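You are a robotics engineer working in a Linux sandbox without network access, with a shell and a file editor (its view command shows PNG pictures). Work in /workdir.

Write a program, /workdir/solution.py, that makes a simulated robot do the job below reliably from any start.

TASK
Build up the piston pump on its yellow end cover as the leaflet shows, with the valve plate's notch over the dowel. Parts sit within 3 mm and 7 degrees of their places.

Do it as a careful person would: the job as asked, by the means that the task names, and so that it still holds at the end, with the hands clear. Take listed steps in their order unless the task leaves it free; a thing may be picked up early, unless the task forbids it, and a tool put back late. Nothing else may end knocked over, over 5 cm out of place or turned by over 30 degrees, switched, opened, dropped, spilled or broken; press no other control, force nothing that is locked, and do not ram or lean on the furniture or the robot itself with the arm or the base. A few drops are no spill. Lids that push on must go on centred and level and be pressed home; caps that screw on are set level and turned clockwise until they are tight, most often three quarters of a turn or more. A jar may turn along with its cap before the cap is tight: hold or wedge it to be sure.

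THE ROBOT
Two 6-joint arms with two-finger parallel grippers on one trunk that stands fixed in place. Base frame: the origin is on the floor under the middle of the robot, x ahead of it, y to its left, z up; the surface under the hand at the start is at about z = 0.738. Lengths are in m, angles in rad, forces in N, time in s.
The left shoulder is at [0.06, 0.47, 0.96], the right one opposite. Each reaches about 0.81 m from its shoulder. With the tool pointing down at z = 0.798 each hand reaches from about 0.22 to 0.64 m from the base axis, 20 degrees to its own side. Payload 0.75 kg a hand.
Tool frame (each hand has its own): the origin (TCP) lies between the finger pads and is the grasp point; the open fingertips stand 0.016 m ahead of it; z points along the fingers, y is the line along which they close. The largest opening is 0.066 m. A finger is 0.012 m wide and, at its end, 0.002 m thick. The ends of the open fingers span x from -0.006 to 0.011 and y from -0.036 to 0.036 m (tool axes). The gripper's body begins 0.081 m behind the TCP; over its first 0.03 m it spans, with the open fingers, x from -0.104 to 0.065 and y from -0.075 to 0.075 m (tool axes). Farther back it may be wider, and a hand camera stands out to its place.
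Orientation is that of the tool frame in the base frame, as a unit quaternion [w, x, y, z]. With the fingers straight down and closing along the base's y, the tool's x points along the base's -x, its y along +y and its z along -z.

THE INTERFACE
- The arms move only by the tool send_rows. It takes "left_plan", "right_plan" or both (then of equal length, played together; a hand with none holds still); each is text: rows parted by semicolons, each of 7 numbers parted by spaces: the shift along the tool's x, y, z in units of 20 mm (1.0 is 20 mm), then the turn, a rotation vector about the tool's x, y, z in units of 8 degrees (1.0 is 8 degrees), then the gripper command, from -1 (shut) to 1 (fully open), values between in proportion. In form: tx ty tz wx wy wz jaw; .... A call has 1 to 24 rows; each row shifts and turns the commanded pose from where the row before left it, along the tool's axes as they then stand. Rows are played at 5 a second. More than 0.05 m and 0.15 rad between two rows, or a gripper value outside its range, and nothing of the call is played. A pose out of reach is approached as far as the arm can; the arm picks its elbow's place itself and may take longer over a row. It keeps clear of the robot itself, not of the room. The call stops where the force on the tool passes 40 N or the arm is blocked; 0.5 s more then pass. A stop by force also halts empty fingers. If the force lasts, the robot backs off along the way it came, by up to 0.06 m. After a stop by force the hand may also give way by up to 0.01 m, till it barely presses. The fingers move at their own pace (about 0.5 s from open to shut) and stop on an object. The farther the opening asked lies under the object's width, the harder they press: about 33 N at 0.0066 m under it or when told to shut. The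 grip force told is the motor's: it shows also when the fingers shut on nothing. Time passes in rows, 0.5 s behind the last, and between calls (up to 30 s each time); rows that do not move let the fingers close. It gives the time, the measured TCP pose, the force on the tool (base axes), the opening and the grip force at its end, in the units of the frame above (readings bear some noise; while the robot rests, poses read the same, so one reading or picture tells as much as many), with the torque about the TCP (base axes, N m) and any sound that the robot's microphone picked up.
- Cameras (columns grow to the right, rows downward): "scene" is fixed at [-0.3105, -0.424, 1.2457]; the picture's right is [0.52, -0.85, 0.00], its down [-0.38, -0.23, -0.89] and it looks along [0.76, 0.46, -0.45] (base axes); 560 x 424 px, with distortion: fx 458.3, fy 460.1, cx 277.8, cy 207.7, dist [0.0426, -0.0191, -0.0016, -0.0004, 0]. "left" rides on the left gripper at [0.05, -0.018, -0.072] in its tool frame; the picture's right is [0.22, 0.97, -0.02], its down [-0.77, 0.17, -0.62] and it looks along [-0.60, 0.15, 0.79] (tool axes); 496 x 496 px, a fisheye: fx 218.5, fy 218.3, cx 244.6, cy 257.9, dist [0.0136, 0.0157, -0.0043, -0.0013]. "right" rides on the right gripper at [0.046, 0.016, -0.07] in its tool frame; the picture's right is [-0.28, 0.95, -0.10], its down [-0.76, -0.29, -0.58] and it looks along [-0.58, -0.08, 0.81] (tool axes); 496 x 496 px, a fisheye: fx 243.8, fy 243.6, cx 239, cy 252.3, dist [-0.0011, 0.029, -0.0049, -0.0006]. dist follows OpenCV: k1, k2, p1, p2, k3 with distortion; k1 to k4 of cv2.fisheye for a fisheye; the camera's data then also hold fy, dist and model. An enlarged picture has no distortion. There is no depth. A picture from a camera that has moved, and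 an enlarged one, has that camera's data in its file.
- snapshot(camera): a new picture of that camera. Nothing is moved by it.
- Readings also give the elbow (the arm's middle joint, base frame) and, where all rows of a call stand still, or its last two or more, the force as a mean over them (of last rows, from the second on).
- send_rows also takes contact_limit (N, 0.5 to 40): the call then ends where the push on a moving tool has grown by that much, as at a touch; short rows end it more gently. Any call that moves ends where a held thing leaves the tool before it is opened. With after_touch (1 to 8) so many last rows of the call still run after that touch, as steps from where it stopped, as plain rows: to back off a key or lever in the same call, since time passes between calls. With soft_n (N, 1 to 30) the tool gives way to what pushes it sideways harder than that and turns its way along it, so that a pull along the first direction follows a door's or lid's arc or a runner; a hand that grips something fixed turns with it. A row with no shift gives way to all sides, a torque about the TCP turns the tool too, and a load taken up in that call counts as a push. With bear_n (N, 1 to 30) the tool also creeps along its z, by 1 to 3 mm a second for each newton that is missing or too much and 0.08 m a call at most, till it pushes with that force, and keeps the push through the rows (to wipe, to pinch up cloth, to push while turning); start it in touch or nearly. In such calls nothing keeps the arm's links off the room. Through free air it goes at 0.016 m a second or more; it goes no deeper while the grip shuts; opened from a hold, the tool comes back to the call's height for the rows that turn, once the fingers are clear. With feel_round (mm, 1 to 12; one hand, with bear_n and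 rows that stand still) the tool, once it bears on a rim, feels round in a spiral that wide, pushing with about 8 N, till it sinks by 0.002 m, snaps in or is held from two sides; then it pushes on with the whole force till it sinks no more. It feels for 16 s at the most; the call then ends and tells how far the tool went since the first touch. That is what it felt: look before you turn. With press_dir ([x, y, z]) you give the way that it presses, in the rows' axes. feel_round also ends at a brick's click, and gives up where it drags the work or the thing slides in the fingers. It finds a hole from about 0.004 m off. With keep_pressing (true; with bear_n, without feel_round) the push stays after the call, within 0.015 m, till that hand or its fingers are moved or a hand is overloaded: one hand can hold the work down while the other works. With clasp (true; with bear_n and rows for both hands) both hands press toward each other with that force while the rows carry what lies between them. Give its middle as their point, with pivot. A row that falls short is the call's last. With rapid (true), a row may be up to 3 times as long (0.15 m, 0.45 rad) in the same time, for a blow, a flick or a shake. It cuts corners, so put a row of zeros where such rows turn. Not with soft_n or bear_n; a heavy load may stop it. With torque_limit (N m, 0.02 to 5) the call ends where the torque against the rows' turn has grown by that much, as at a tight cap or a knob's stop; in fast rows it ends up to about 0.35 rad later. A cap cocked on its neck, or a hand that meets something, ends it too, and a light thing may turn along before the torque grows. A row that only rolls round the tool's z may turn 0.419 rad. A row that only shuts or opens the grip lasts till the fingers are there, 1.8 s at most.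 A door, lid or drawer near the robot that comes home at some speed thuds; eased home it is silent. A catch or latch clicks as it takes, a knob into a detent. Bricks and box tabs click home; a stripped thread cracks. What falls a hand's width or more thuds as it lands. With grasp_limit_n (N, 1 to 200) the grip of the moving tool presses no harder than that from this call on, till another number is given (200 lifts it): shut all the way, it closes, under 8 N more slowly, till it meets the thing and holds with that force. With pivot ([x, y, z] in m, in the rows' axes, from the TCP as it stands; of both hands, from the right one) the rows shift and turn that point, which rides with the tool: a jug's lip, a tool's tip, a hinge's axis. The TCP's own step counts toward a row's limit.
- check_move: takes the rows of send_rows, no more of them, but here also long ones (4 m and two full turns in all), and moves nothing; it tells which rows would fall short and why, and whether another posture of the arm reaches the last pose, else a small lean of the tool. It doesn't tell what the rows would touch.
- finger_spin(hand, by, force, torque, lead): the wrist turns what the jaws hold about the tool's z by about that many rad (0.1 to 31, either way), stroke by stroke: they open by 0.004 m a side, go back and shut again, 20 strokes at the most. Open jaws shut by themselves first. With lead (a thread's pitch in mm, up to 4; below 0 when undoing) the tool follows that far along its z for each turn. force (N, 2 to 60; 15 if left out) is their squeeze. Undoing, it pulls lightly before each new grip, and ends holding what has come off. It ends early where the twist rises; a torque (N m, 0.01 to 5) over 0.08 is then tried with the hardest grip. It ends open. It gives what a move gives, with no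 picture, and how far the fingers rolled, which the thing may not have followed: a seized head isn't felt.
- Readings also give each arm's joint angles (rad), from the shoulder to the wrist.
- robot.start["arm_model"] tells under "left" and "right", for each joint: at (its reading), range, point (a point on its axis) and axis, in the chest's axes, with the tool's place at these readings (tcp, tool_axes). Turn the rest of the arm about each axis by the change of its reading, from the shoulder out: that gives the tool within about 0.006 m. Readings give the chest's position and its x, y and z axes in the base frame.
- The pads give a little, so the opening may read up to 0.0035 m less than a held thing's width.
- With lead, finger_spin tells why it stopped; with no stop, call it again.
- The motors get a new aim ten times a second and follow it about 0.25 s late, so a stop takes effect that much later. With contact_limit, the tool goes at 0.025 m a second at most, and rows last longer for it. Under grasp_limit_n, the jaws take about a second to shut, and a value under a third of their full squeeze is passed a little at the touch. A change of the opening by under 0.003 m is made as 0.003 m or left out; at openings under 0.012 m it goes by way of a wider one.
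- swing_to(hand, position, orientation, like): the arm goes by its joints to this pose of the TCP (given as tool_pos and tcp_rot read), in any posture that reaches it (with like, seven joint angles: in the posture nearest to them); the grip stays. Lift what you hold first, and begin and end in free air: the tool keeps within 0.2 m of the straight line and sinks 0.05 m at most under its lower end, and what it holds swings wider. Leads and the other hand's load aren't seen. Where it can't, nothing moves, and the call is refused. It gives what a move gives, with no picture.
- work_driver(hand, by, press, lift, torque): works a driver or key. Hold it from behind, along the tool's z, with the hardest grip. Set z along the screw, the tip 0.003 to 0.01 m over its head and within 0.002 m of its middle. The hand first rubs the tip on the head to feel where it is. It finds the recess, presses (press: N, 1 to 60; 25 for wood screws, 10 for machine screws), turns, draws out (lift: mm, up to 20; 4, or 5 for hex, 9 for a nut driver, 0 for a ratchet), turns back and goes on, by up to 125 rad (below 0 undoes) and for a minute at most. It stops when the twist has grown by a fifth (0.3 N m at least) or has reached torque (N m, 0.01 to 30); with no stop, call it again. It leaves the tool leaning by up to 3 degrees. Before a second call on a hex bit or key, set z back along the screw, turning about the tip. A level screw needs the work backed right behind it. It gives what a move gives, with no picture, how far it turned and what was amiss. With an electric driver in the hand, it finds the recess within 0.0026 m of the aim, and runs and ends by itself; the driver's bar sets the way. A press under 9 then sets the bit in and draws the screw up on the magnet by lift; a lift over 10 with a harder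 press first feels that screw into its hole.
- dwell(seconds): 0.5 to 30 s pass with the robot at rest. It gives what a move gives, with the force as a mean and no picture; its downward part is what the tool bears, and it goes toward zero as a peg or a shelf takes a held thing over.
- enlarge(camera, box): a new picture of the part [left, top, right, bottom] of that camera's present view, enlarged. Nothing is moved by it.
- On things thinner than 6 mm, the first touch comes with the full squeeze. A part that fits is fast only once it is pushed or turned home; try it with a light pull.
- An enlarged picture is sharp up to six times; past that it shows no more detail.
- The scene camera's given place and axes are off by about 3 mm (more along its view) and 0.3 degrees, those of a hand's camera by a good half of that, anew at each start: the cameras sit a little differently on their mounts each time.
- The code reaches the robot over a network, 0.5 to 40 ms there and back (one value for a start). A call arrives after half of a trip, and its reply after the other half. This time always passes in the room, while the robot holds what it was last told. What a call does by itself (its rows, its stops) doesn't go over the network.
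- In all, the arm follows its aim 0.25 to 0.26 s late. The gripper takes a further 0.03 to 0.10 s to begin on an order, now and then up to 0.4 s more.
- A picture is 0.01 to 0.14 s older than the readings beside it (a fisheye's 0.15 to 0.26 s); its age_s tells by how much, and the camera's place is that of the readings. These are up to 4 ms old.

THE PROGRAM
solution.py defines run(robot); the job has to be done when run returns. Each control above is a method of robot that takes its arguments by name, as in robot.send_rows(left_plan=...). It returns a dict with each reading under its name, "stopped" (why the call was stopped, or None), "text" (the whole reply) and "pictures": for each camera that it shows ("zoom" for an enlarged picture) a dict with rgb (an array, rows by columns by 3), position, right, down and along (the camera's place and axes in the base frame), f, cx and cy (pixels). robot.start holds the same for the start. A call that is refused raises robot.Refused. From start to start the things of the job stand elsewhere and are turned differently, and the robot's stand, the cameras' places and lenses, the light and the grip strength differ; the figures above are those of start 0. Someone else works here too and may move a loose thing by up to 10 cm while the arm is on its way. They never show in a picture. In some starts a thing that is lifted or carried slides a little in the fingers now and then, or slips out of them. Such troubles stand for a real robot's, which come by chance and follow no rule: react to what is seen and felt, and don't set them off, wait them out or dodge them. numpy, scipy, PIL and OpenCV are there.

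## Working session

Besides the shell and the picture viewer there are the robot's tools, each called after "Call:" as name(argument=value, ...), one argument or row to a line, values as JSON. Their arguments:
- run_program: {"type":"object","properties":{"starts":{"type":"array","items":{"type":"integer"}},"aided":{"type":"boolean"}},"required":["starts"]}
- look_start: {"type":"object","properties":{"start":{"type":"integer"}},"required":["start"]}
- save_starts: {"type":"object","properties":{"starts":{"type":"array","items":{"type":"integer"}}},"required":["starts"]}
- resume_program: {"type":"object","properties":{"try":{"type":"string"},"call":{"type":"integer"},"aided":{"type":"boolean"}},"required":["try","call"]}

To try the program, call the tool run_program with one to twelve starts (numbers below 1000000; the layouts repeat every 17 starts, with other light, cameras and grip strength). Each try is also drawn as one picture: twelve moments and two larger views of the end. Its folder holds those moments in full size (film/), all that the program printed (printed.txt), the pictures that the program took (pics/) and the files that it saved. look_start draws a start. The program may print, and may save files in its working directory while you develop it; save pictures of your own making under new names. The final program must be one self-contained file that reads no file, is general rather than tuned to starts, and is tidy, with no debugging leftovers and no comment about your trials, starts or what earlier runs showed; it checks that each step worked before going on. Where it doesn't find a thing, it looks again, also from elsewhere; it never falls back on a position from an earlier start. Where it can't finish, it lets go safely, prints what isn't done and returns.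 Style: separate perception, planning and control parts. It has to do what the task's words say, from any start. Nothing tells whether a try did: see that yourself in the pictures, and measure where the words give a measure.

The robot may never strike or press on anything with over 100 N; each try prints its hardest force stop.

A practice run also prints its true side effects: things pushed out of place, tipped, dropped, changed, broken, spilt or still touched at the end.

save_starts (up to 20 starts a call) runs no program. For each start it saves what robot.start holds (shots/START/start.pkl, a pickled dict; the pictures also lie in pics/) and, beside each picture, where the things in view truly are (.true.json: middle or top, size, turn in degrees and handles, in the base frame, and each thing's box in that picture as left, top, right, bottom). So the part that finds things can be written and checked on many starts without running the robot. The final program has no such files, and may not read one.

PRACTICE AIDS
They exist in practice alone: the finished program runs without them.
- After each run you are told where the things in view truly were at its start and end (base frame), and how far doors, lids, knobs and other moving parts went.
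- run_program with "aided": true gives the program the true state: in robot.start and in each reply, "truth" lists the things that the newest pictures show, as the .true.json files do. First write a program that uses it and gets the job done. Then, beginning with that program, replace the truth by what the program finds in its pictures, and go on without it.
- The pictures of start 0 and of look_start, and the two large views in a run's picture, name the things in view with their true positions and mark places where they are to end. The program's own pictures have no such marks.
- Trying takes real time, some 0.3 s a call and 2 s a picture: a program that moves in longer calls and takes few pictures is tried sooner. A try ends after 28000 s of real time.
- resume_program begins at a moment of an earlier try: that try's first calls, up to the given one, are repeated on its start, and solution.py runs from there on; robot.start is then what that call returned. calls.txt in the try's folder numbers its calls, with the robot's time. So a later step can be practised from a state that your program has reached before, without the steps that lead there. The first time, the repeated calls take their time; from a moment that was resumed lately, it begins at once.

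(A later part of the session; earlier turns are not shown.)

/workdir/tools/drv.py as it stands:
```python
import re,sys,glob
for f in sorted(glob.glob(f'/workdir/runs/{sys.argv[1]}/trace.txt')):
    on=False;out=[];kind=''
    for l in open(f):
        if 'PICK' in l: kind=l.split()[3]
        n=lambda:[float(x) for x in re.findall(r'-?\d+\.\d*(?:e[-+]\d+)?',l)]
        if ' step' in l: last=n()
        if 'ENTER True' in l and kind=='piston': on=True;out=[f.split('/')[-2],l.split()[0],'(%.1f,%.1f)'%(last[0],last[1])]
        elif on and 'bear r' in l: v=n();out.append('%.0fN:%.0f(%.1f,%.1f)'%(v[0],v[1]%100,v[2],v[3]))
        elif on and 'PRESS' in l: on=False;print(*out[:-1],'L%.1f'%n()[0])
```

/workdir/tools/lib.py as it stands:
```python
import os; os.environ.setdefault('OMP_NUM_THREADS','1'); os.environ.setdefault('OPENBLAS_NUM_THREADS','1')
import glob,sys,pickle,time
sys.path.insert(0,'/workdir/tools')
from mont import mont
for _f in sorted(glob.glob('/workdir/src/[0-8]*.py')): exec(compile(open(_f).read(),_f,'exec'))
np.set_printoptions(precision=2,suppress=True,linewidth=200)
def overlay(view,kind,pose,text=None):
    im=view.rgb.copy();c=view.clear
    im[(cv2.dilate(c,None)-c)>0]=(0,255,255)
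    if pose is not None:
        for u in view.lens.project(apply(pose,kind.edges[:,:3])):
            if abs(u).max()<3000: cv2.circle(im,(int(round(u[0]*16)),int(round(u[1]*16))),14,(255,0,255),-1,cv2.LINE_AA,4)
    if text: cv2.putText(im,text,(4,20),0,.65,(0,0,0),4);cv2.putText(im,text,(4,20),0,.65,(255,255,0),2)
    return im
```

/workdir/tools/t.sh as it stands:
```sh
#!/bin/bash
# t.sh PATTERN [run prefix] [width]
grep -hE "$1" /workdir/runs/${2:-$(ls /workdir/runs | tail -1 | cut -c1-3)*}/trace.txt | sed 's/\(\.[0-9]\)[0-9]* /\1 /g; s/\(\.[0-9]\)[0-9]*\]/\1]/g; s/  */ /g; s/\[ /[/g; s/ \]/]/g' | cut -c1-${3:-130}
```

Call:
run_program(
  starts=[120,121,122,123,124,125,128,129,130,131,132,133],
)

```text
start 120: the program ran to its end; ended at 386 s after 271 calls; force stops 0; side effects: none; picture: runs/046_start120/film.png
truly, at the start (base frame, m): valve plate middle [0.352, 0.166, 0.76], turned -117.0 degrees; cylinder barrel middle [0.398, 0.405, 0.76], turned -154.0 degrees; barrel spring middle [0.319, -0.126, 0.744], turned 77.0 degrees; ball guide middle [0.537, 0.055, 0.746], turned -9.0 degrees; retainer plate middle [0.359, 0.078, 0.758], turned 94.0 degrees; drive shaft middle [0.488, -0.4, 0.807], turned 135.0 degrees; thrust plate middle [0.346, 0.254, 0.761], turned 71.0 degrees; pump piston middle [0.361, -0.173, 0.765], turned 40.0 degrees; pump piston middle [0.352, -0.249, 0.765], turned -156.0 degrees; pump piston middle [0.323, -0.227, 0.765], turned -110.0 degrees; pump piston middle [0.331, -0.489, 0.765], turned 5.0 degrees; pump piston middle [0.556, -0.164, 0.765], turned 115.0 degrees; pump piston middle [0.502, -0.221, 0.765], turned -159.0 degrees; pump piston middle [0.561, -0.34, 0.765], turned 98.0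 degrees; parts board middle [0.4, 0.17, 0.748], turned -86.0 degrees; pump end cover middle [0.453, -0.089, 0.757], turned -130.0 degrees
truly, at the end (base frame, m): valve plate middle [0.452, -0.089, 0.774], turned -131.0 degrees; cylinder barrel middle [0.398, 0.405, 0.76], turned -154.0 degrees; barrel spring middle [0.319, -0.126, 0.744], turned 77.0 degrees; ball guide middle [0.537, 0.055, 0.746], turned -9.0 degrees; retainer plate middle [0.361, 0.076, 0.758], turned 94.0 degrees; drive shaft middle [0.453, -0.089, 0.813], turned 170.0 degrees; thrust plate middle [0.347, 0.252, 0.761], turned 71.0 degrees; pump piston middle [0.361, -0.173, 0.765], turned 40.0 degrees; pump piston middle [0.352, -0.249, 0.765], turned -156.0 degrees; pump piston middle [0.323, -0.227, 0.765], turned -110.0 degrees; pump piston middle [0.331, -0.489, 0.765], turned 5.0 degrees; pump piston middle [0.556, -0.164, 0.765], turned 115.0 degrees; pump piston middle [0.502, -0.221, 0.765], turned -159.0 degrees; pump piston middle [0.561, -0.34, 0.765], turned 98.0 degrees; piston block middle [0.463, -0.337, 0.753], turned -92.0 degrees; parts board middle [0.402, 0.167, 0.748], turned -86.0 degrees
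Trying again: the arm cannot go there
Trying again: the arm cannot go there
Trying again: the arm cannot go there
Trying again: the arm cannot go there
Trying again: the arm cannot go there
Stopping, as the arm cannot go there. Not fitted: cylinder barrel, spring, ball guide, retainer plate, piston, piston, piston, piston, piston, piston, piston, thrust plate.

start 121: the program ran to its end; ended at 1448 s after 1288 calls; force stops 0; side effects: none; picture: runs/046_start121/film.png
truly, at the start (base frame, m): valve plate middle [0.36, 0.288, 0.753], turned 90.0 degrees; cylinder barrel middle [0.432, 0.316, 0.762], turned -5.0 degrees; barrel spring middle [0.604, 0.11, 0.737], turned 55.0 degrees; ball guide middle [0.366, -0.057, 0.739], turned 84.0 degrees; retainer plate middle [0.379, 0.113, 0.752], turned -82.0 degrees; drive shaft middle [0.505, -0.367, 0.8], turned -65.0 degrees; thrust plate middle [0.369, 0.201, 0.754], turned -172.0 degrees; pump piston middle [0.543, -0.187, 0.759], turned 102.0 degrees; pump piston middle [0.355, -0.375, 0.759], turned -61.0 degrees; pump piston middle [0.376, -0.282, 0.759], turned 104.0 degrees; pump piston middle [0.412, -0.46, 0.759], turned -44.0 degrees; pump piston middle [0.588, -0.105, 0.759], turned 4.0 degrees; pump piston middle [0.486, -0.183, 0.759], turned -44.0 degrees; pump piston middle [0.563, -0.237, 0.759], turned 58.0 degrees; pump end cover middle [0.491, -0.069, 0.751], turned -140.0 degrees; parts board middle [0.417, 0.206, 0.742], turned -84.0 degrees
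truly, at the end (base frame, m): valve plate middle [0.491, -0.07, 0.767], turned -141.0 degrees; cylinder barrel middle [0.492, -0.07, 0.793], turned 66.0 degrees; ball guide middle [0.491, -0.07, 0.835], turned 129.0 degrees; retainer plate middle [0.491, -0.07, 0.838], turned -37.0 degrees; drive shaft middle [0.491, -0.069, 0.807], turned -119.0 degrees; thrust plate middle [0.491, -0.069, 0.851], turned -160.0 degrees; pump piston middle [0.503, -0.054, 0.819], turned -101.0 degrees; pump piston middle [0.488, -0.089, 0.818], turned 17.0 degrees; pump piston middle [0.504, -0.085, 0.818], turned 18.0 degrees; pump piston middle [0.474, -0.079, 0.818], turned 20.0 degrees; piston block middle [0.477, -0.305, 0.746], turned -89.0 degrees; parts board middle [0.424, 0.207, 0.742], turned -81.0 degrees; pump end cover middle [0.491, -0.069, 0.751], turned -140.0 degrees
Trying again: stopped in row 14 (right hand): the held thing left the tool; the commanded pose is now the measured one
Trying again: the retainer plate is no longer where it was
The pump is built up.

start 122: the program ran to its end; ended at 1744 s after 1498 calls; force stops 0; side effects: none; picture: runs/046_start122/film.png
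truly, at the start (base frame, m): valve plate middle [0.409, 0.213, 0.76], turned 133.0 degrees; cylinder barrel middle [0.534, 0.191, 0.769], turned 143.0 degrees; barrel spring middle [0.335, 0.102, 0.744], turned -169.0 degrees; ball guide middle [0.558, 0.344, 0.755], turned -39.0 degrees; retainer plate middle [0.422, 0.299, 0.758], turned 62.0 degrees; drive shaft middle [0.445, -0.307, 0.807], turned -83.0 degrees; thrust plate middle [0.437, 0.386, 0.761], turned -44.0 degrees; pump piston middle [0.321, -0.093, 0.765], turned 8.0 degrees; pump piston middle [0.411, -0.215, 0.769], turned -136.0 degrees; pump piston middle [0.332, -0.216, 0.765], turned 153.0 degrees; pump piston middle [0.531, -0.364, 0.765], turned -16.0 degrees; pump piston middle [0.552, -0.014, 0.765], turned -3.0 degrees; pump piston middle [0.573, -0.14, 0.765], turned -121.0 degrees; pump piston middle [0.55, -0.233, 0.765], turned 113.0 degrees; parts board middle [0.47, 0.292, 0.748], turned -99.0 degrees; pump end cover middle [0.449, 0.012, 0.757], turned -74.0 degrees
truly, at the end (base frame, m): valve plate middle [0.449, 0.011, 0.774], turned -75.0 degrees; cylinder barrel middle [0.45, 0.01, 0.8], turned -173.0 degrees; barrel spring middle [0.45, 0.01, 0.828], turned -130.0 degrees; ball guide middle [0.451, 0.009, 0.841], turned -8.0 degrees; retainer plate middle [0.451, 0.009, 0.844], turned 84.0 degrees; drive shaft middle [0.45, 0.01, 0.813], turned -177.0 degrees; thrust plate middle [0.451, 0.009, 0.857], turned -74.0 degrees; pump piston middle [0.457, 0.028, 0.824], turned 145.0 degrees; pump piston middle [0.44, 0.026, 0.824], turned 68.0 degrees; pump piston middle [0.431, 0.012, 0.824], turned 33.0 degrees; pump piston middle [0.436, -0.004, 0.824], turned -29.0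 degrees; pump piston middle [0.452, -0.01, 0.824], turned 5.0 degrees; pump piston middle [0.467, -0.001, 0.824], turned 176.0 degrees; parts board middle [0.472, 0.291, 0.748], turned -99.0 degrees; piston block middle [0.431, -0.241, 0.753], turned -101.0 degrees
Trying again: stopped in row 6 (left hand): the held thing left the tool; the commanded pose is now the measured one
Trying again: stopped in row 4 (left hand): the held thing left the tool; the commanded pose is now the measured one
Trying again: the piston cannot be made out in the fingers
The pump is built up.

start 123: the program ran to its end; ended at 1413 s after 1299 calls; force stops 0; side effects: none; picture: runs/046_start123/film.png
truly, at the start (base frame, m): valve plate middle [0.405, 0.115, 0.759], turned -148.0 degrees; cylinder barrel middle [0.519, 0.116, 0.768], turned 91.0 degrees; barrel spring middle [0.494, 0.43, 0.743], turned -161.0 degrees; ball guide middle [0.611, 0.325, 0.745], turned 29.0 degrees; retainer plate middle [0.405, 0.203, 0.758], turned -68.0 degrees; drive shaft middle [0.48, -0.335, 0.806], turned -79.0 degrees; thrust plate middle [0.402, 0.291, 0.76], turned -44.0 degrees; pump piston middle [0.329, -0.239, 0.765], turned 6.0 degrees; pump piston middle [0.377, -0.278, 0.765], turned -3.0 degrees; pump piston middle [0.355, -0.322, 0.765], turned -56.0 degrees; pump piston middle [0.382, -0.413, 0.765], turned 29.0 degrees; pump piston middle [0.439, -0.137, 0.765], turned -90.0 degrees; pump piston middle [0.56, -0.236, 0.765], turned 149.0 degrees; pump piston middle [0.48, -0.293, 0.769], turned 160.0 degrees; parts board middle [0.451, 0.204, 0.748], turned -89.0 degrees; pump end cover middle [0.484, -0.02, 0.757], turned -73.0 degrees
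truly, at the end (base frame, m): valve plate middle [0.484, -0.02, 0.773], turned -74.0 degrees; cylinder barrel middle [0.484, -0.02, 0.799], turned 134.0 degrees; barrel spring middle [0.484, -0.021, 0.827], turned -124.0 degrees; ball guide middle [0.484, -0.02, 0.841], turned 74.0 degrees; retainer plate middle [0.484, -0.02, 0.844], turned -73.0 degrees; drive shaft middle [0.484, -0.02, 0.812], turned -153.0 degrees; thrust plate middle [0.485, -0.02, 0.857], turned -45.0 degrees; pump piston middle [0.486, -0.039, 0.824], turned 11.0 degrees; pump piston middle [0.47, -0.033, 0.824], turned -58.0 degrees; pump piston middle [0.464, -0.017, 0.824], turned -152.0 degrees; pump piston middle [0.474, -0.003, 0.824], turned -90.0 degrees; pump piston middle [0.5, -0.031, 0.824], turned -44.0 degrees; pump piston middle [0.502, -0.014, 0.824], turned -90.0 degrees; pump piston middle [0.491, -0.002, 0.824], turned -37.0 degrees; piston block middle [0.457, -0.272, 0.752], turned -90.0 degrees; parts board middle [0.45, 0.204, 0.748], turned -89.0 degrees
The pump is built up.

start 124: the program ran to its end; ended at 1834 s after 1789 calls; force stops 0; side effects: none; picture: runs/046_start124/film.png
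truly, at the start (base frame, m): valve plate middle [0.325, 0.175, 0.77], turned -170.0 degrees; cylinder barrel middle [0.34, -0.086, 0.77], turned -158.0 degrees; barrel spring middle [0.569, 0.177, 0.754], turned -95.0 degrees; ball guide middle [0.386, 0.387, 0.765], turned -169.0 degrees; retainer plate middle [0.319, 0.264, 0.768], turned 117.0 degrees; drive shaft middle [0.534, -0.327, 0.817], turned -52.0 degrees; thrust plate middle [0.315, 0.351, 0.771], turned -155.0 degrees; pump piston middle [0.401, -0.271, 0.775], turned 53.0 degrees; pump piston middle [0.326, -0.292, 0.775], turned 10.0 degrees; pump piston middle [0.357, -0.329, 0.775], turned 136.0 degrees; pump piston middle [0.414, -0.376, 0.775], turned -3.0 degrees; pump piston middle [0.403, -0.148, 0.775], turned 180.0 degrees; pump piston middle [0.53, -0.243, 0.779], turned -157.0 degrees; pump piston middle [0.68, -0.278, 0.775], turned 122.0 degrees; parts board middle [0.368, 0.266, 0.758], turned -87.0 degrees; pump end cover middle [0.483, -0.006, 0.767], turned -80.0 degrees
truly, at the end (base frame, m): valve plate middle [0.483, -0.006, 0.784], turned -80.0 degrees; cylinder barrel middle [0.484, -0.007, 0.81], turned -136.0 degrees; barrel spring middle [0.484, -0.006, 0.838], turned -35.0 degrees; ball guide middle [0.484, -0.007, 0.852], turned -127.0 degrees; retainer plate middle [0.484, -0.008, 0.854], turned -136.0 degrees; drive shaft middle [0.484, -0.007, 0.823], turned -80.0 degrees; thrust plate middle [0.314, 0.351, 0.771], turned -155.0 degrees; pump piston middle [0.357, -0.186, 0.755], turned 5.0 degrees; pump piston middle [0.481, -0.026, 0.834], turned 11.0 degrees; pump piston middle [0.467, -0.017, 0.835], turned 105.0 degrees; pump piston middle [0.466, 0.0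, 0.835], turned -101.0 degrees; pump piston middle [0.495, 0.009, 0.835], turned -28.0 degrees; pump piston middle [0.503, -0.005, 0.835], turned -51.0 degrees; pump piston middle [0.478, 0.011, 0.835], turned -20.0 degrees; parts board middle [0.366, 0.265, 0.758], turned -87.0 degrees; piston block middle [0.506, -0.264, 0.763], turned -87.0 degrees
Trying again: stopped in row 6 (left hand): the held thing left the tool; the commanded pose is now the measured one
Trying again: the piston does not go in
Trying again: the piston is no longer where it was
Stopping, as the piston cannot be found. Not fitted: piston, thrust plate.

start 125: the program ran to its end; ended at 1331 s after 1236 calls; force stops 0; side effects: none; picture: runs/046_start125/film.png
truly, at the start (base frame, m): valve plate middle [0.332, 0.149, 0.756], turned -123.0 degrees; cylinder barrel middle [0.523, 0.415, 0.756], turned -133.0 degrees; barrel spring middle [0.46, 0.132, 0.749], turned -96.0 degrees; ball guide middle [0.534, 0.187, 0.742], turned -146.0 degrees; retainer plate middle [0.315, 0.235, 0.754], turned -56.0 degrees; drive shaft middle [0.523, -0.304, 0.803], turned -2.0 degrees; thrust plate middle [0.297, 0.322, 0.757], turned 46.0 degrees; pump piston middle [0.35, -0.009, 0.761], turned -81.0 degrees; pump piston middle [0.338, -0.127, 0.761], turned -38.0 degrees; pump piston middle [0.344, -0.267, 0.761], turned 119.0 degrees; pump piston middle [0.56, -0.389, 0.761], turned -72.0 degrees; pump piston middle [0.609, -0.031, 0.761], turned 28.0 degrees; pump piston middle [0.591, -0.142, 0.761], turned 30.0 degrees; pump piston middle [0.609, -0.231, 0.761], turned -24.0 degrees; parts board middle [0.361, 0.245, 0.744], turned -79.0 degrees; pump end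 cover middle [0.475, -0.008, 0.753], turned -60.0 degrees
truly, at the end (base frame, m): valve plate middle [0.474, -0.008, 0.77], turned -61.0 degrees; cylinder barrel middle [0.474, -0.008, 0.796], turned -110.0 degrees; barrel spring middle [0.474, -0.008, 0.823], turned -80.0 degrees; ball guide middle [0.474, -0.008, 0.837], turned -125.0 degrees; retainer plate middle [0.474, -0.008, 0.84], turned 44.0 degrees; drive shaft middle [0.474, -0.008, 0.809], turned -29.0 degrees; thrust plate middle [0.474, -0.009, 0.853], turned -50.0 degrees; pump piston middle [0.492, -0.015, 0.82], turned -17.0 degrees; pump piston middle [0.476, 0.011, 0.82], turned 128.0 degrees; pump piston middle [0.46, 0.006, 0.82], turned 1.0 degrees; pump piston middle [0.454, -0.01, 0.82], turned -114.0 degrees; pump piston middle [0.463, -0.024, 0.82], turned 19.0 degrees; pump piston middle [0.48, -0.026, 0.82], turned 94.0 degrees; parts board middle [0.363, 0.244, 0.744], turned -78.0 degrees; piston block middle [0.487, -0.246, 0.749], turned -80.0 degrees
The pump is built up.

start 128: the program ran to its end; ended at 1508 s after 1373 calls; force stops 0; side effects: none; picture: runs/046_start128/film.png
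truly, at the start (base frame, m): valve plate middle [0.495, 0.188, 0.771], turned 166.0 degrees; cylinder barrel middle [0.689, 0.288, 0.771], turned 88.0 degrees; barrel spring middle [0.392, 0.213, 0.755], turned 169.0 degrees; ball guide middle [0.568, 0.149, 0.766], turned 152.0 degrees; retainer plate middle [0.51, 0.276, 0.769], turned 69.0 degrees; drive shaft middle [0.431, -0.325, 0.818], turned -148.0 degrees; thrust plate middle [0.524, 0.362, 0.772], turned 117.0 degrees; pump piston middle [0.403, -0.008, 0.776], turned -46.0 degrees; pump piston middle [0.35, -0.073, 0.776], turned 174.0 degrees; pump piston middle [0.322, -0.31, 0.776], turned -142.0 degrees; pump piston middle [0.371, -0.391, 0.776], turned 62.0 degrees; pump piston middle [0.522, -0.16, 0.776], turned -172.0 degrees; pump piston middle [0.631, -0.262, 0.776], turned 136.0 degrees; pump piston middle [0.521, -0.208, 0.776], turned 68.0 degrees; piston block middle [0.421, -0.258, 0.764], turned -103.0 degrees; pump end cover middle [0.526, 0.005, 0.768], turned -105.0 degrees
truly, at the end (base frame, m): valve plate middle [0.526, 0.005, 0.785], turned -106.0 degrees; cylinder barrel middle [0.525, 0.005, 0.811], turned 102.0 degrees; barrel spring middle [0.525, 0.005, 0.839], turned -172.0 degrees; ball guide middle [0.525, 0.005, 0.852], turned -140.0 degrees; retainer plate middle [0.525, 0.005, 0.855], turned 153.0 degrees; drive shaft middle [0.525, 0.005, 0.824], turned 173.0 degrees; thrust plate middle [0.525, 0.005, 0.868], turned 115.0 degrees; pump piston middle [0.533, -0.013, 0.835], turned -23.0 degrees; pump piston middle [0.516, -0.012, 0.835], turned 122.0 degrees; pump piston middle [0.506, 0.001, 0.835], turned 141.0 degrees; pump piston middle [0.54, 0.017,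 0.836], turned -158.0 degrees; pump piston middle [0.525, 0.024, 0.836], turned 7.0 degrees; pump piston middle [0.544, 0.0, 0.835], turned -144.0 degrees; pump piston middle [0.51, 0.018, 0.835], turned -62.0 degrees; piston block middle [0.421, -0.259, 0.764], turned -103.0 degrees; parts board middle [0.512, 0.279, 0.759], turned -91.0 degrees
Trying again: the ball guide is no longer where it was
Trying again: the retainer plate is no longer where it was
Trying again: the thrust plate is no longer where it was
The pump is built up.

start 129: the program ran to its end; ended at 1527 s after 1373 calls; force stops 0; side effects: none; picture: runs/046_start129/film.png
truly, at the start (base frame, m): valve plate middle [0.421, 0.117, 0.758], turned -126.0 degrees; cylinder barrel middle [0.51, 0.175, 0.767], turned -136.0 degrees; barrel spring middle [0.26, 0.115, 0.742], turned 5.0 degrees; ball guide middle [0.485, 0.323, 0.753], turned -91.0 degrees; retainer plate middle [0.394, 0.201, 0.756], turned 88.0 degrees; drive shaft middle [0.483, -0.364, 0.805], turned 89.0 degrees; thrust plate middle [0.368, 0.285, 0.759], turned 46.0 degrees; pump piston middle [0.322, -0.054, 0.763], turned -8.0 degrees; pump piston middle [0.334, -0.238, 0.763], turned -27.0 degrees; pump piston middle [0.333, -0.352, 0.763], turned 163.0 degrees; pump piston middle [0.478, -0.458, 0.763], turned 119.0 degrees; pump piston middle [0.523, -0.142, 0.763], turned -19.0 degrees; pump piston middle [0.427, -0.188, 0.763], turned -143.0 degrees; pump piston middle [0.615, -0.281, 0.763], turned -168.0 degrees; parts board middle [0.441, 0.215, 0.746], turned -73.0 degrees; pump end cover middle [0.466, -0.056, 0.755], turned -72.0 degrees
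truly, at the end (base frame, m): valve plate middle [0.466, -0.056, 0.772], turned -73.0 degrees; cylinder barrel middle [0.465, -0.056, 0.798], turned -72.0 degrees; barrel spring middle [0.465, -0.056, 0.825], turned 147.0 degrees; ball guide middle [0.465, -0.055, 0.839], turned -2.0 degrees; retainer plate middle [0.465, -0.055, 0.842], turned 134.0 degrees; drive shaft middle [0.465, -0.056, 0.811], turned 84.0 degrees; thrust plate middle [0.464, -0.055, 0.855], turned 5.0 degrees; pump piston middle [0.483, -0.049, 0.823], turned 98.0 degrees; pump piston middle [0.467, -0.075, 0.822], turned -9.0 degrees; pump piston middle [0.451, -0.069, 0.822], turned 124.0 degrees; pump piston middle [0.445, -0.053, 0.822], turned 45.0 degrees; pump piston middle [0.471, -0.037, 0.822], turned 159.0 degrees; pump piston middle [0.455, -0.039, 0.822], turned 91.0 degrees; pump piston middle [0.481, -0.066, 0.822], turned -44.0 degrees; piston block middle [0.449, -0.304, 0.751], turned -82.0 degrees; parts board middle [0.44, 0.215, 0.746], turned -73.0 degrees
Trying again: stopped in row 12 (left hand): the held thing left the tool; the commanded pose is now the measured one
The pump is built up.

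start 130: the program ran to its end; ended at 1565 s after 1334 calls; force stops 0; side effects: none; picture: runs/046_start130/film.png
truly, at the start (base frame, m): valve plate middle [0.352, 0.124, 0.764], turned -170.0 degrees; cylinder barrel middle [0.577, 0.126, 0.764], turned 85.0 degrees; barrel spring middle [0.553, 0.224, 0.748], turned -180.0 degrees; ball guide middle [0.32, 0.017, 0.75], turned -100.0 degrees; retainer plate middle [0.339, 0.211, 0.762], turned -70.0 degrees; drive shaft middle [0.397, -0.289, 0.811], turned 139.0 degrees; thrust plate middle [0.323, 0.298, 0.765], turned 137.0 degrees; pump piston middle [0.375, -0.087, 0.769], turned 31.0 degrees; pump piston middle [0.354, -0.201, 0.773], turned 149.0 degrees; pump piston middle [0.443, -0.352, 0.769], turned -116.0 degrees; pump piston middle [0.559, -0.412, 0.769], turned 162.0 degrees; pump piston middle [0.573, -0.029, 0.769], turned -28.0 degrees; pump piston middle [0.637, -0.079, 0.769], turned -142.0 degrees; pump piston middle [0.6, -0.185, 0.769], turned -67.0 degrees; piston block middle [0.377, -0.224, 0.757], turned -95.0 degrees; parts board middle [0.385, 0.219, 0.752], turned -81.0 degrees
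truly, at the end (base frame, m): valve plate middle [0.474, -0.041, 0.778], turned -89.0 degrees; cylinder barrel middle [0.473, -0.04, 0.804], turned 115.0 degrees; barrel spring middle [0.473, -0.04, 0.832], turned -169.0 degrees; ball guide middle [0.473, -0.041, 0.846], turned -58.0 degrees; retainer plate middle [0.473, -0.041, 0.848], turned 11.0 degrees; drive shaft middle [0.473, -0.041, 0.817], turned 102.0 degrees; thrust plate middle [0.473, -0.042, 0.862], turned 139.0 degrees; pump piston middle [0.485, -0.056, 0.829], turned 73.0 degrees; pump piston middle [0.468, -0.021, 0.829], turned -15.0 degrees; pump piston middle [0.468, -0.059, 0.828], turned -42.0 degrees; pump piston middle [0.455, -0.049, 0.828], turned -149.0 degrees; piston block middle [0.377, -0.224, 0.757], turned -95.0 degrees; parts board middle [0.385, 0.218, 0.752], turned -80.0 degrees; pump end cover middle [0.473, -0.04, 0.761], turned -90.0 degrees
Trying again: stopped in row 4 (left hand): the held thing left the tool; the commanded pose is now the measured one
Trying again: stopped in row 3 (left hand): the held thing left the tool; the commanded pose is now the measured one
Trying again: the valve plate is not in the fingers
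Trying again: the cylinder barrel is no longer where it was
Trying again: stopped in row 7 (left hand): the held thing left the tool; the commanded pose is now the measured one
The pump is built up.

start 131: the program ran to its end; ended at 1568 s after 1410 calls; force stops 0; side effects: none; picture: runs/046_start131/film.png
truly, at the start (base frame, m): valve plate middle [0.494, 0.344, 0.766], turned 134.0 degrees; cylinder barrel middle [0.351, -0.022, 0.766], turned 12.0 degrees; barrel spring middle [0.581, 0.144, 0.759], turned 172.0 degrees; ball guide middle [0.351, 0.229, 0.752], turned -80.0 degrees; retainer plate middle [0.519, 0.17, 0.765], turned 98.0 degrees; drive shaft middle [0.506, -0.371, 0.813], turned -135.0 degrees; thrust plate middle [0.506, 0.257, 0.767], turned -68.0 degrees; pump piston middle [0.342, -0.105, 0.772], turned 109.0 degrees; pump piston middle [0.401, -0.105, 0.772], turned -124.0 degrees; pump piston middle [0.454, -0.332, 0.776], turned -39.0 degrees; pump piston middle [0.383, -0.337, 0.772], turned -147.0 degrees; pump piston middle [0.58, -0.082, 0.772], turned 161.0 degrees; pump piston middle [0.559, -0.147, 0.772], turned 10.0 degrees; pump piston middle [0.503, -0.329, 0.776], turned -29.0 degrees; pump end cover middle [0.501, -0.009, 0.764], turned -91.0 degrees; piston block middle [0.477, -0.31, 0.759], turned -87.0 degrees
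truly, at the end (base frame, m): valve plate middle [0.501, -0.009, 0.78], turned -92.0 degrees; cylinder barrel middle [0.502, -0.01, 0.806], turned 12.0 degrees; barrel spring middle [0.501, -0.011, 0.834], turned -131.0 degrees; ball guide middle [0.502, -0.01, 0.848], turned -11.0 degrees; retainer plate middle [0.502, -0.01, 0.851], turned 114.0 degrees; drive shaft middle [0.502, -0.01, 0.819], turned -167.0 degrees; thrust plate middle [0.502, -0.011, 0.864], turned -79.0 degrees; pump piston middle [0.498, 0.009, 0.831], turned 78.0 degrees; pump piston middle [0.497, -0.029, 0.831], turned -49.0 degrees; pump piston middle [0.484, -0.001, 0.831], turned 125.0 degrees; pump piston middle [0.521, -0.01, 0.831], turned -91.0 degrees; pump piston middle [0.513, -0.025, 0.831], turned 69.0 degrees; pump piston middle [0.484, -0.018, 0.831], turned -103.0 degrees; piston block middle [0.477, -0.31, 0.759], turned -87.0 degrees; parts board middle [0.553, 0.263, 0.755], turned -82.0 degrees
Trying again: the retainer plate sits tight on its spigot
The pump is built up.

start 132: the program ran to its end; ended at 1891 s after 1778 calls; force stops 0; side effects: none; picture: runs/046_start132/film.png
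truly, at the start (base frame, m): valve plate middle [0.358, 0.211, 0.758], turned -28.0 degrees; cylinder barrel middle [0.306, 0.039, 0.758], turned -32.0 degrees; barrel spring middle [0.604, 0.124, 0.742], turned 81.0 degrees; ball guide middle [0.403, 0.125, 0.744], turned 173.0 degrees; retainer plate middle [0.367, 0.3, 0.756], turned -122.0 degrees; drive shaft middle [0.381, -0.288, 0.805], turned 109.0 degrees; thrust plate middle [0.378, 0.386, 0.759], turned 157.0 degrees; pump piston middle [0.286, -0.173, 0.763], turned -104.0 degrees; pump piston middle [0.343, -0.198, 0.767], turned 12.0 degrees; pump piston middle [0.262, -0.21, 0.763], turned 33.0 degrees; pump piston middle [0.303, -0.367, 0.763], turned -36.0 degrees; pump piston middle [0.532, -0.12, 0.763], turned 140.0 degrees; pump piston middle [0.393, -0.205, 0.767], turned 135.0 degrees; pump piston middle [0.523, -0.259, 0.763], turned 53.0 degrees; piston block middle [0.365, -0.222, 0.751], turned -98.0 degrees; pump end cover middle [0.436, 0.018, 0.755], turned -100.0 degrees
truly, at the end (base frame, m): valve plate middle [0.436, 0.017, 0.772], turned -100.0 degrees; cylinder barrel middle [0.437, 0.016, 0.798], turned 132.0 degrees; barrel spring middle [0.437, 0.015, 0.826], turned -166.0 degrees; retainer plate middle [0.438, 0.015, 0.842], turned -22.0 degrees; drive shaft middle [0.437, 0.016, 0.811], turned 58.0 degrees; thrust plate middle [0.378, 0.387, 0.759], turned 157.0 degrees; pump piston middle [0.423, 0.002, 0.822], turned -177.0 degrees; pump piston middle [0.25, -0.121, 0.742], turned 18.0 degrees; pump piston middle [0.418, 0.019, 0.822], turned -96.0 degrees; pump piston middle [0.439, -0.004, 0.822], turned -19.0 degrees; pump piston middle [0.456, 0.021, 0.822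], turned -73.0 degrees; pump piston middle [0.428, 0.033, 0.822], turned -43.0 degrees; pump piston middle [0.445, 0.034, 0.822], turned -127.0 degrees; parts board middle [0.415, 0.295, 0.746], turned -97.0 degrees; piston block middle [0.367, -0.222, 0.751], turned -98.0 degrees
Trying again: the drive shaft is no longer where it was
Trying again: the piston does not go in
Trying again: the piston is no longer where it was
Stopping, as the piston cannot be found. Not fitted: piston, thrust plate.

start 133: the program ran to its end; ended at 1360 s after 1261 calls; force stops 0; side effects: none; picture: runs/046_start133/film.png
truly, at the start (base frame, m): valve plate middle [0.354, 0.099, 0.756], turned 105.0 degrees; cylinder barrel middle [0.332, -0.113, 0.756], turned -101.0 degrees; barrel spring middle [0.415, 0.127, 0.749], turned 5.0 degrees; ball guide middle [0.591, 0.284, 0.742], turned 67.0 degrees; retainer plate middle [0.359, 0.186, 0.755], turned 82.0 degrees; drive shaft middle [0.486, -0.352, 0.803], turned -131.0 degrees; thrust plate middle [0.365, 0.275, 0.757], turned 46.0 degrees; pump piston middle [0.328, -0.242, 0.762], turned 97.0 degrees; pump piston middle [0.329, -0.334, 0.762], turned 79.0 degrees; pump piston middle [0.351, -0.287, 0.762], turned 5.0 degrees; pump piston middle [0.345, -0.422, 0.762], turned -77.0 degrees; pump piston middle [0.415, -0.178, 0.762], turned -154.0 degrees; pump piston middle [0.537, -0.147, 0.762], turned 83.0 degrees; pump piston middle [0.562, -0.26, 0.762], turned -127.0 degrees; parts board middle [0.407, 0.184, 0.745], turned -93.0 degrees; pump end cover middle [0.482, -0.041, 0.753], turned -85.0 degrees
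truly, at the end (base frame, m): valve plate middle [0.482, -0.041, 0.77], turned -86.0 degrees; cylinder barrel middle [0.483, -0.042, 0.796], turned -87.0 degrees; barrel spring middle [0.483, -0.041, 0.824], turned 30.0 degrees; ball guide middle [0.482, -0.043, 0.838], turned 75.0 degrees; retainer plate middle [0.483, -0.043, 0.841], turned 170.0 degrees; drive shaft middle [0.483, -0.042, 0.809], turned -160.0 degrees; thrust plate middle [0.483, -0.043, 0.854], turned 49.0 degrees; pump piston middle [0.479, -0.061, 0.82], turned 94.0 degrees; pump piston middle [0.465, -0.034, 0.821], turned -23.0 degrees; pump piston middle [0.465, -0.051, 0.821], turned -42.0 degrees; pump piston middle [0.477, -0.023, 0.821], turned 154.0 degrees; pump piston middle [0.502, -0.041, 0.821], turned -52.0 degrees; pump piston middle [0.495, -0.056, 0.821], turned 143.0 degrees; pump piston middle [0.494, -0.026, 0.821], turned 40.0 degrees; piston block middle [0.469, -0.285, 0.749], turned -97.0 degrees; parts board middle [0.407, 0.184, 0.745], turned -93.0 degrees
The pump is built up.
```

```bash
cd /workdir; tools/t.sh . 046_start120 200 | awk '$1>=215 && $1<=240' | cut -d' ' -f1,3- | tail -22; for s in 124 132; do echo == $s; tools/t.sh 'PICK|ENTER|TROUBLE|INSERT|SETDOWN|force 12' 046_start$s 110 | tail -24 | cut -d' ' -f1,3-; done; tools/t.sh END '046*' | tr '\n' ';'
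```

```text
 268/288 PICK cylinder barrel [393.3 406.3 782.6] left lean 44 head -42 -> -70 cost 2.1 real 288 cpu 15
 272/290 follow [390.4 -406.0 980.0] [-0.9 1.8 -3.6]
 277/294 REPLY ["left hand out of reach, approached as far as the arm can: row 24 (row 24: the arm would meet the robot's body; short by 0.0 m and 0.0 rad)"]
 277/294 TROUBLE the arm cannot go there
 277/294 RECOVER
 277/294 CHECKPOINT rk cylinder barrel
 280/296 follow [179.2 459.5 1150.9] [36.5 -4.6 -21.3]
 286/301 follow [398.8 408.2 1150.9] [0.8 3.6 -0.6]
 288/302 follow [398.8 408.2 983.4] [1.0 0.3 2.5]
 291/304 follow [426.6 -83.7 921.4] [1.6 -0.9 1.7]
 291/304 open 66.0 -> 66.0
 292/305 fit r end cover q1.0 [0.2 0.0 0.1] [-0.0 0.0 0.0]
 292/305 rec end cover [449.4 -86.4 770.1] -129.9 dz 0.1
 292/305 CHECKPOINT ck cylinder barrel
 292/306 PICK cylinder barrel [393.3 406.3 782.6] left lean 44 head -42 -> -70 cost 2.1 real 306 cpu 16
 296/308 follow [390.4 -406.0 979.9] [-2.1 -0.5 -1.3]
 302/312 REPLY ["left hand out of reach, approached as far as the arm can: row 1 (row 1: the arm would meet the robot's body; short by 0.0 m and 0.1 rad)"]
 302/312 TROUBLE the arm cannot go there
 302/312 RECOVER
 302/312 CHECKPOINT rk cylinder barrel
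 305/314 follow [180.3 456.5 1150.2] [34.4 -3.6 -19.9]
 312/318 follow [398.8 408.2 1150.2] [0.2 1.4 -0.4]
== 124
 926/1996 PICK piston [396.6 -273.7 802.6] right lean 33 head 75 -> 62 cost 0.4 real 1996 cpu 43
 1043/2584 ENTER True
 1047/2613 PRESS left 30.6 force 12.0 [-1.4 0.8 30.8]
 1058/2698 INSERT piston False
 1077/2800 ENTER True
 1083/2837 PRESS left -2.8 force 12.0 [-0.8 -2.9 -3.6]
 1100/2964 INSERT piston False
 1100/2964 TROUBLE the piston does not go in
 1104/2969 SETDOWN right piston [350. -180. 803.1]
1021 PICK piston [351.2 -179.3 802.1] right lean 33 head 90 -> 62 cost 0.4 real 3024 cpu 47
1026 TROUBLE the piston is no longer where it was
1243 PICK piston [408.9 -377.6 802.6] right lean 33 head 60 -> 62 cost 0.4 real 3236 cpu 58
1289 ENTER True
1300 PRESS left -1.5 force 12.0 [-0.2 -0.9 -1.4]
1301 INSERT piston True
1374 PICK piston [352.0 -330.7 802.4] right lean 39 head 70 -> 92 cost 0.4 real 3765 cpu 60
1419 ENTER True
1429 PRESS left -0.8 force 12.0 [1.8 -1.1 -0.7]
1430 INSERT piston True
1473 PICK piston [321.2 -292.7 802.5] right lean 39 head 79 -> 92 cost 0.4 real 4146 cpu 62
1519 ENTER True
1529 PRESS left -3.0 force 12.0 [0.6 -1.4 -3.0]
1530 INSERT piston True
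1786 TROUBLE the piston cannot be found
== 132
 971/2558 PICK piston [262.2 -209.3 791.2] right lean 33 head 97 -> 76 cost 0.4 real 2558 cpu 37
 1029/2797 ENTER True
 1036/2842 PRESS left -0.9 force 12.0 [-0.1 -1.2 -1.0]
 1036/2843 INSERT piston True
1009 PICK piston [286.6 -171.9 791.1] right lean 33 head 98 -> 86 cost 0.4 real 3096 cpu 40
1053 ENTER True
1062 PRESS left -0.1 force 12.0 [0.4 -0.6 -0.1]
1063 INSERT piston True
1109 PICK piston [344.3 -197.0 794.9] right lean 33 head 89 -> 96 cost 0.4 real 3539 cpu 42
1233 ENTER True
1239 PRESS left 30.8 force 12.0 [-2.3 3.4 34.4]
1246 INSERT piston False
1271 ENTER True
1280 PRESS left -3.5 force 12.0 [0.7 -2.9 -4.1]
1292 INSERT piston False
1292 TROUBLE the piston does not go in
1295 SETDOWN right piston [250. -120. 791.1]
1327 PICK piston [249.5 -120.2 790.1] right lean 33 head 107 -> 86 cost 0.4 real 4619 cpu 46
1333 TROUBLE the piston is no longer where it was
1507 PICK piston [304.2 -366.3 791.1] right lean 39 head 88 -> 106 cost 0.4 real 4772 cpu 55
1553 ENTER True
1561 PRESS left -2.0 force 12.0 [0.6 -0.9 -2.3]
1562 INSERT piston True
1775 TROUBLE the piston cannot be found
 271 386/370 END real 370 cpu 20;1288 1448/4129 END real 4129 cpu 46;1498 1744/5477 END real 5477 cpu 71;1299 1413/4575 END real 4575 cpu 41;1789 1834/4627 END real 4627 cpu 73;1236 1331/3772 END real 3772 cpu 41;1373 1508/4192 END real 4192 cpu 46;1373 1527/4410 END real 4410 cpu 56;1334 1565/4079 END real 4079 cpu 75;1410 1568/4329 END real 4329 cpu 42;1778 1891/5205 END real 5205 cpu 64;1261 1360/3873 END real 3873 cpu 41;
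```

```bash
cd /workdir; python3 tools/drv.py '046*' | awk '{L=substr($NF,2)+0; if (L>8.3) print}' | cut -c5-260; python3 tools/drv.py '046*' | awk '{printf "%s%s", ($1!=p? "\n" $1 ": ":" "), $NF; p=$1}'
```

```text
start124 929 (2.2,3.8) 0N:19(3.4,2.0) 3N:19(3.9,2.3) 6N:19(3.7,2.0) 8N:18(3.0,1.8) 11N:16(1.6,1.5) L30.6
start131 766 (1.3,0.5) 0N:7(1.0,0.5) 3N:4(1.1,0.8) 4N:98(0.8,-0.2) 3N:93(0.6,0.4) 3N:88(0.5,0.1) 3N:86(0.3,0.3) 5N:86(0.5,0.8) 8N:86(0.6,1.0) 10N:85(0.8,1.2) L10.9
start132 1233 (-0.2,1.8) 0N:4(1.5,3.4) 3N:4(0.9,5.1) 5N:4(-0.5,6.3) 8N:3(-1.1,7.2) 10N:2(-3.2,7.7) L30.8

046_start121: L-0.7 L-1.4 L8.1 L-0.5 L-1.4 L-2.6 L-2.5
046_start122: L-2.8 L-1.6 L-1.1 L-0.5 L-1.7 L-1.1 L-1.0 L-0.7
046_start123: L-1.4 L-1.1 L-1.3 L-3.3 L-4.1 L-1.5 L-3.7
046_start124: L-1.2 L-1.3 L-0.3 L30.6 L-2.8 L-1.5 L-0.8 L-3.0
046_start125: L-1.9 L-0.0 L-0.3 L-1.7 L-3.0 L-3.6 L-3.6
046_start128: L-4.1 L-2.3 L-1.0 L8.0 L-0.4 L-3.8 L-2.7
046_start129: L-2.6 L-0.1 L-0.4 L-0.3 L-0.9 L-1.8 L-0.8
046_start130: L-4.7 L-1.7 L-0.8 L-1.6 L-1.6 L-2.3 L-1.8
046_start131: L-1.4 L-1.0 L10.9 L-1.1 L-2.8 L-3.4 L-2.5 L-2.6
046_start132: L-0.3 L-1.2 L-0.9 L-0.9 L-0.1 L30.8 L-3.5 L-2.0
046_start133: L-3.1 L-0.3 L-1.6 L-2.0 L-0.6 L-0.5 L-1.2
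```

```bash
cd /workdir; sed -i 's/^grep -hE "$1"\(.*\)trace.txt |/grep -hE "$1"\1trace.txt | sed -E "s#^ *([0-9]+) +[0-9]+\/[0-9]+#\\1#" |/' tools/t.sh; tools/t.sh 'HELD|ROTOR|APPROACH|LOWER|PRESS|ENTER|INSERT|SETDOWN|open|fit r piston' 046_start124 110 | awk '$1>=850 && $1<=1026'
```

```text
850 fit r piston q1.0 [0.0 -0.0 0.1] [-0. 0.0 0.]
850 HELD piston True [0.0 -0.0 0.] [0.0 0.0 -0.1] tilt 0.4 M 0.11
851 ROTOR right True [1.1 -1.9 76.9] 17.6
859 APPROACH [-0.7 0.3 -0.5]
863 LOWER 6.0 f 0.6 -> 8.9
867 fit r piston q1.0 [0.0 0.2 -0.3] [-0.0 0.0 -0.]
867 HELD piston True [0.0 -0.0 0.0] [-0.0 -0.0 0.4] tilt 2.0 M 0.08
871 APPROACH [-0.2 -0.8 -0.3]
875 LOWER 5.5 f 0.7 -> 7.3
879 fit r piston q0.9 [-0.0 0.2 -0.5] [-0.0 0.0 -0.]
879 HELD piston True [0.0 -0.0 0.0] [-0.1 -0.0 0.6] tilt 2.7 M 0.10
908 APPROACH [-0.7 -0.5 1.1]
914 LOWER 5.1 f 0.8 -> 8.0
918 fit r piston q0.9 [-0.1 0.3 -1.7] [-0.0 0.0 -0.]
918 HELD piston True [0.0 -0.0 0.0] [-0.7 -0.1 1.6] tilt 1.5 M 0.11
921 APPROACH [-0.4 -0.1 0.9]
929 LOWER 3.0 f 0.0 -> 5.5
929 ENTER True
935 PRESS left 30.6 force 12.0 [-1.4 0.8 30.8]
943 open 66.0 -> 66.0
943 INSERT piston False
945 open 50.0 -> 57.0
948 fit r piston q0.9 [-0.1 0.8 2.4] [-0.0 0.0 -0.]
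948 HELD piston True [0.0 -0.0 0.] [1.9 -0.3 -1.6] tilt 0.5 M 0.08
950 ROTOR right True [0.9 -1.3 76.9] 17.5
953 fit r piston q0.9 [-0.0 0.0 -0.] [-0.0 0.0 0.]
953 HELD piston True [0.0 -0.0 0.] [0.0 -0.0 0.0] tilt 0.1 M 0.13
954 ROTOR right True [0.6 -2.0 76.9] 16.6
961 APPROACH [-0.1 -0.0 0.0]
964 LOWER 0.7 f -0.6 -> 2.6
964 ENTER True
971 PRESS left -2.8 force 12.0 [-0.8 -2.9 -3.6]
972 fit r piston q0.3 [-0.1 1.7 -2.0] [-0. 0.0 -0.]
972 HELD piston False [0. 0. 0.] [0. 0. 0.] tilt 1.4 M 0.12
983 open 66.0 -> 66.0
983 INSERT piston False
986 SETDOWN right piston [350. -180. 803.1]
990 fit r piston q0.2 [-0.1 1.6 -2.0] [-0. 0. 0.]
990 HELD piston False [0. 0. 0.] [0. 0. 0.] tilt 0.6 M 0.07
1000 LOWER 0.2 f 2.4 -> 2.7
1001 open 28.0 -> 28.2
1005 open 66.0 -> 66.0
1011 open 66.0 -> 66.0
1017 open 66.0 -> 66.0
1020 ROTOR left True [0.9 -1.4 77.2] 17.5
1024 open 28.0 -> 28.1
1026 fit r piston q0.1 [6.5 8.1 -6.1] [-0.0 0.0 -0.]
```

```bash
cd /workdir; tools/t.sh 'HELD|ROTOR|APPROACH|LOWER|PRESS|ENTER|INSERT|SETDOWN|open' 046_start132 110 | awk '$1>=1109 && $1<=1333'; cd tools; python3 fits.py 046_start124 'k=="piston" and 860<c<1027'
```

```text
1109 ROTOR left True [1.7 -0.8 77.1] -74.2
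1111 open 28.0 -> 27.7
1114 open 28.0 -> 27.7
1118 APPROACH [-0.4 0.3 0.6]
1120 LOWER -0.1 f 2.4 -> 2.8
1121 open 12.0 -> 14.1
1122 open 0.0 -> 13.4
1129 open 50.0 -> 56.8
1132 HELD piston True [0. -0. 0.] [0.4 0.0 -0.0] tilt 0.2 M 0.09
1134 ROTOR right True [1.1 -1.9 77.1] -73.9
1137 HELD piston True [0.0 -0. 0.] [-0.0 -0.0 0.0] tilt 0.1 M 0.09
1138 ROTOR right True [0.9 -1.8 77.1] -74.1
1144 APPROACH [-0.8 0.3 1.2]
1149 LOWER 5.9 f 0.2 -> 5.6
1153 HELD piston True [0.0 -0.0 0.0] [0.0 0.0 0.0] tilt 1.0 M 0.08
1155 APPROACH [-0.4 0.1 1.3]
1158 LOWER 5.9 f 0.2 -> 5.6
1162 HELD piston True [0.0 -0.0 0.0] [0.0 -0.0 0.0] tilt 0.4 M 0.12
1172 APPROACH [-0.3 0.9 0.5]
1175 LOWER 5.9 f -0.6 -> 5.1
1179 HELD piston True [0.0 -0.0 0.0] [0.0 -0.0 0.0] tilt 0.5 M 0.07
1187 APPROACH [-0.2 0.2 0.7]
1191 LOWER 4.9 f 1.8 -> 7.4
1195 HELD piston True [0.0 -0.0 0.0] [-0.0 -0.0 0.4] tilt 1.1 M 0.10
1198 APPROACH [-0.9 -0.5 -1.2]
1201 LOWER 5.0 f -1.6 -> 6.6
1205 HELD piston True [0.0 -0.0 0.0] [-0.1 -0.0 0.3] tilt 0.6 M 0.09
1212 APPROACH [0.0 0.1 0.6]
1217 LOWER 3.7 f 1.4 -> 7.4
1221 HELD piston True [0.0 -0.0 0.0] [-0.5 -0.2 1.3] tilt 1.4 M 0.04
1223 APPROACH [0.1 0.1 1.2]
1233 LOWER 2.2 f 1.6 -> 2.9
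1233 ENTER True
1239 PRESS left 30.8 force 12.0 [-2.3 3.4 34.4]
1246 open 66.0 -> 66.0
1246 INSERT piston False
1248 open 50.0 -> 56.8
1251 HELD piston True [0.0 -0.0 0.] [-0.3 -0.7 1.6] tilt 0.3 M 0.03
1253 ROTOR right True [1.7 -2.1 77.1] -73.3
1256 HELD piston True [0.0 -0.0 0.] [-0.2 -0.0 0.4] tilt 0.1 M 0.09
1257 ROTOR right True [1.3 -2.0 77.1] -73.3
1264 APPROACH [-0.4 0.6 1.6]
1271 LOWER 0.2 f 0.4 -> -1.3
1271 ENTER True
1280 PRESS left -3.5 force 12.0 [0.7 -2.9 -4.1]
1281 HELD piston False [0. 0. 0.] [0. 0. 0.] tilt 0.6 M 0.08
1292 open 66.0 -> 66.0
1292 INSERT piston False
1295 SETDOWN right piston [250. -120. 791.1]
1299 HELD piston False [0. 0. 0.] [0. 0. 0.] tilt 0.3 M 0.04
1305 LOWER 0.2 f 2.1 -> 3.0
1306 open 28.0 -> 27.5
1310 open 66.0 -> 66.0
1316 open 66.0 -> 65.6
1322 open 66.0 -> 66.0
1325 ROTOR left True [1.8 -0.4 77.1] -72.9
1331 open 28.0 -> 27.5
8
```

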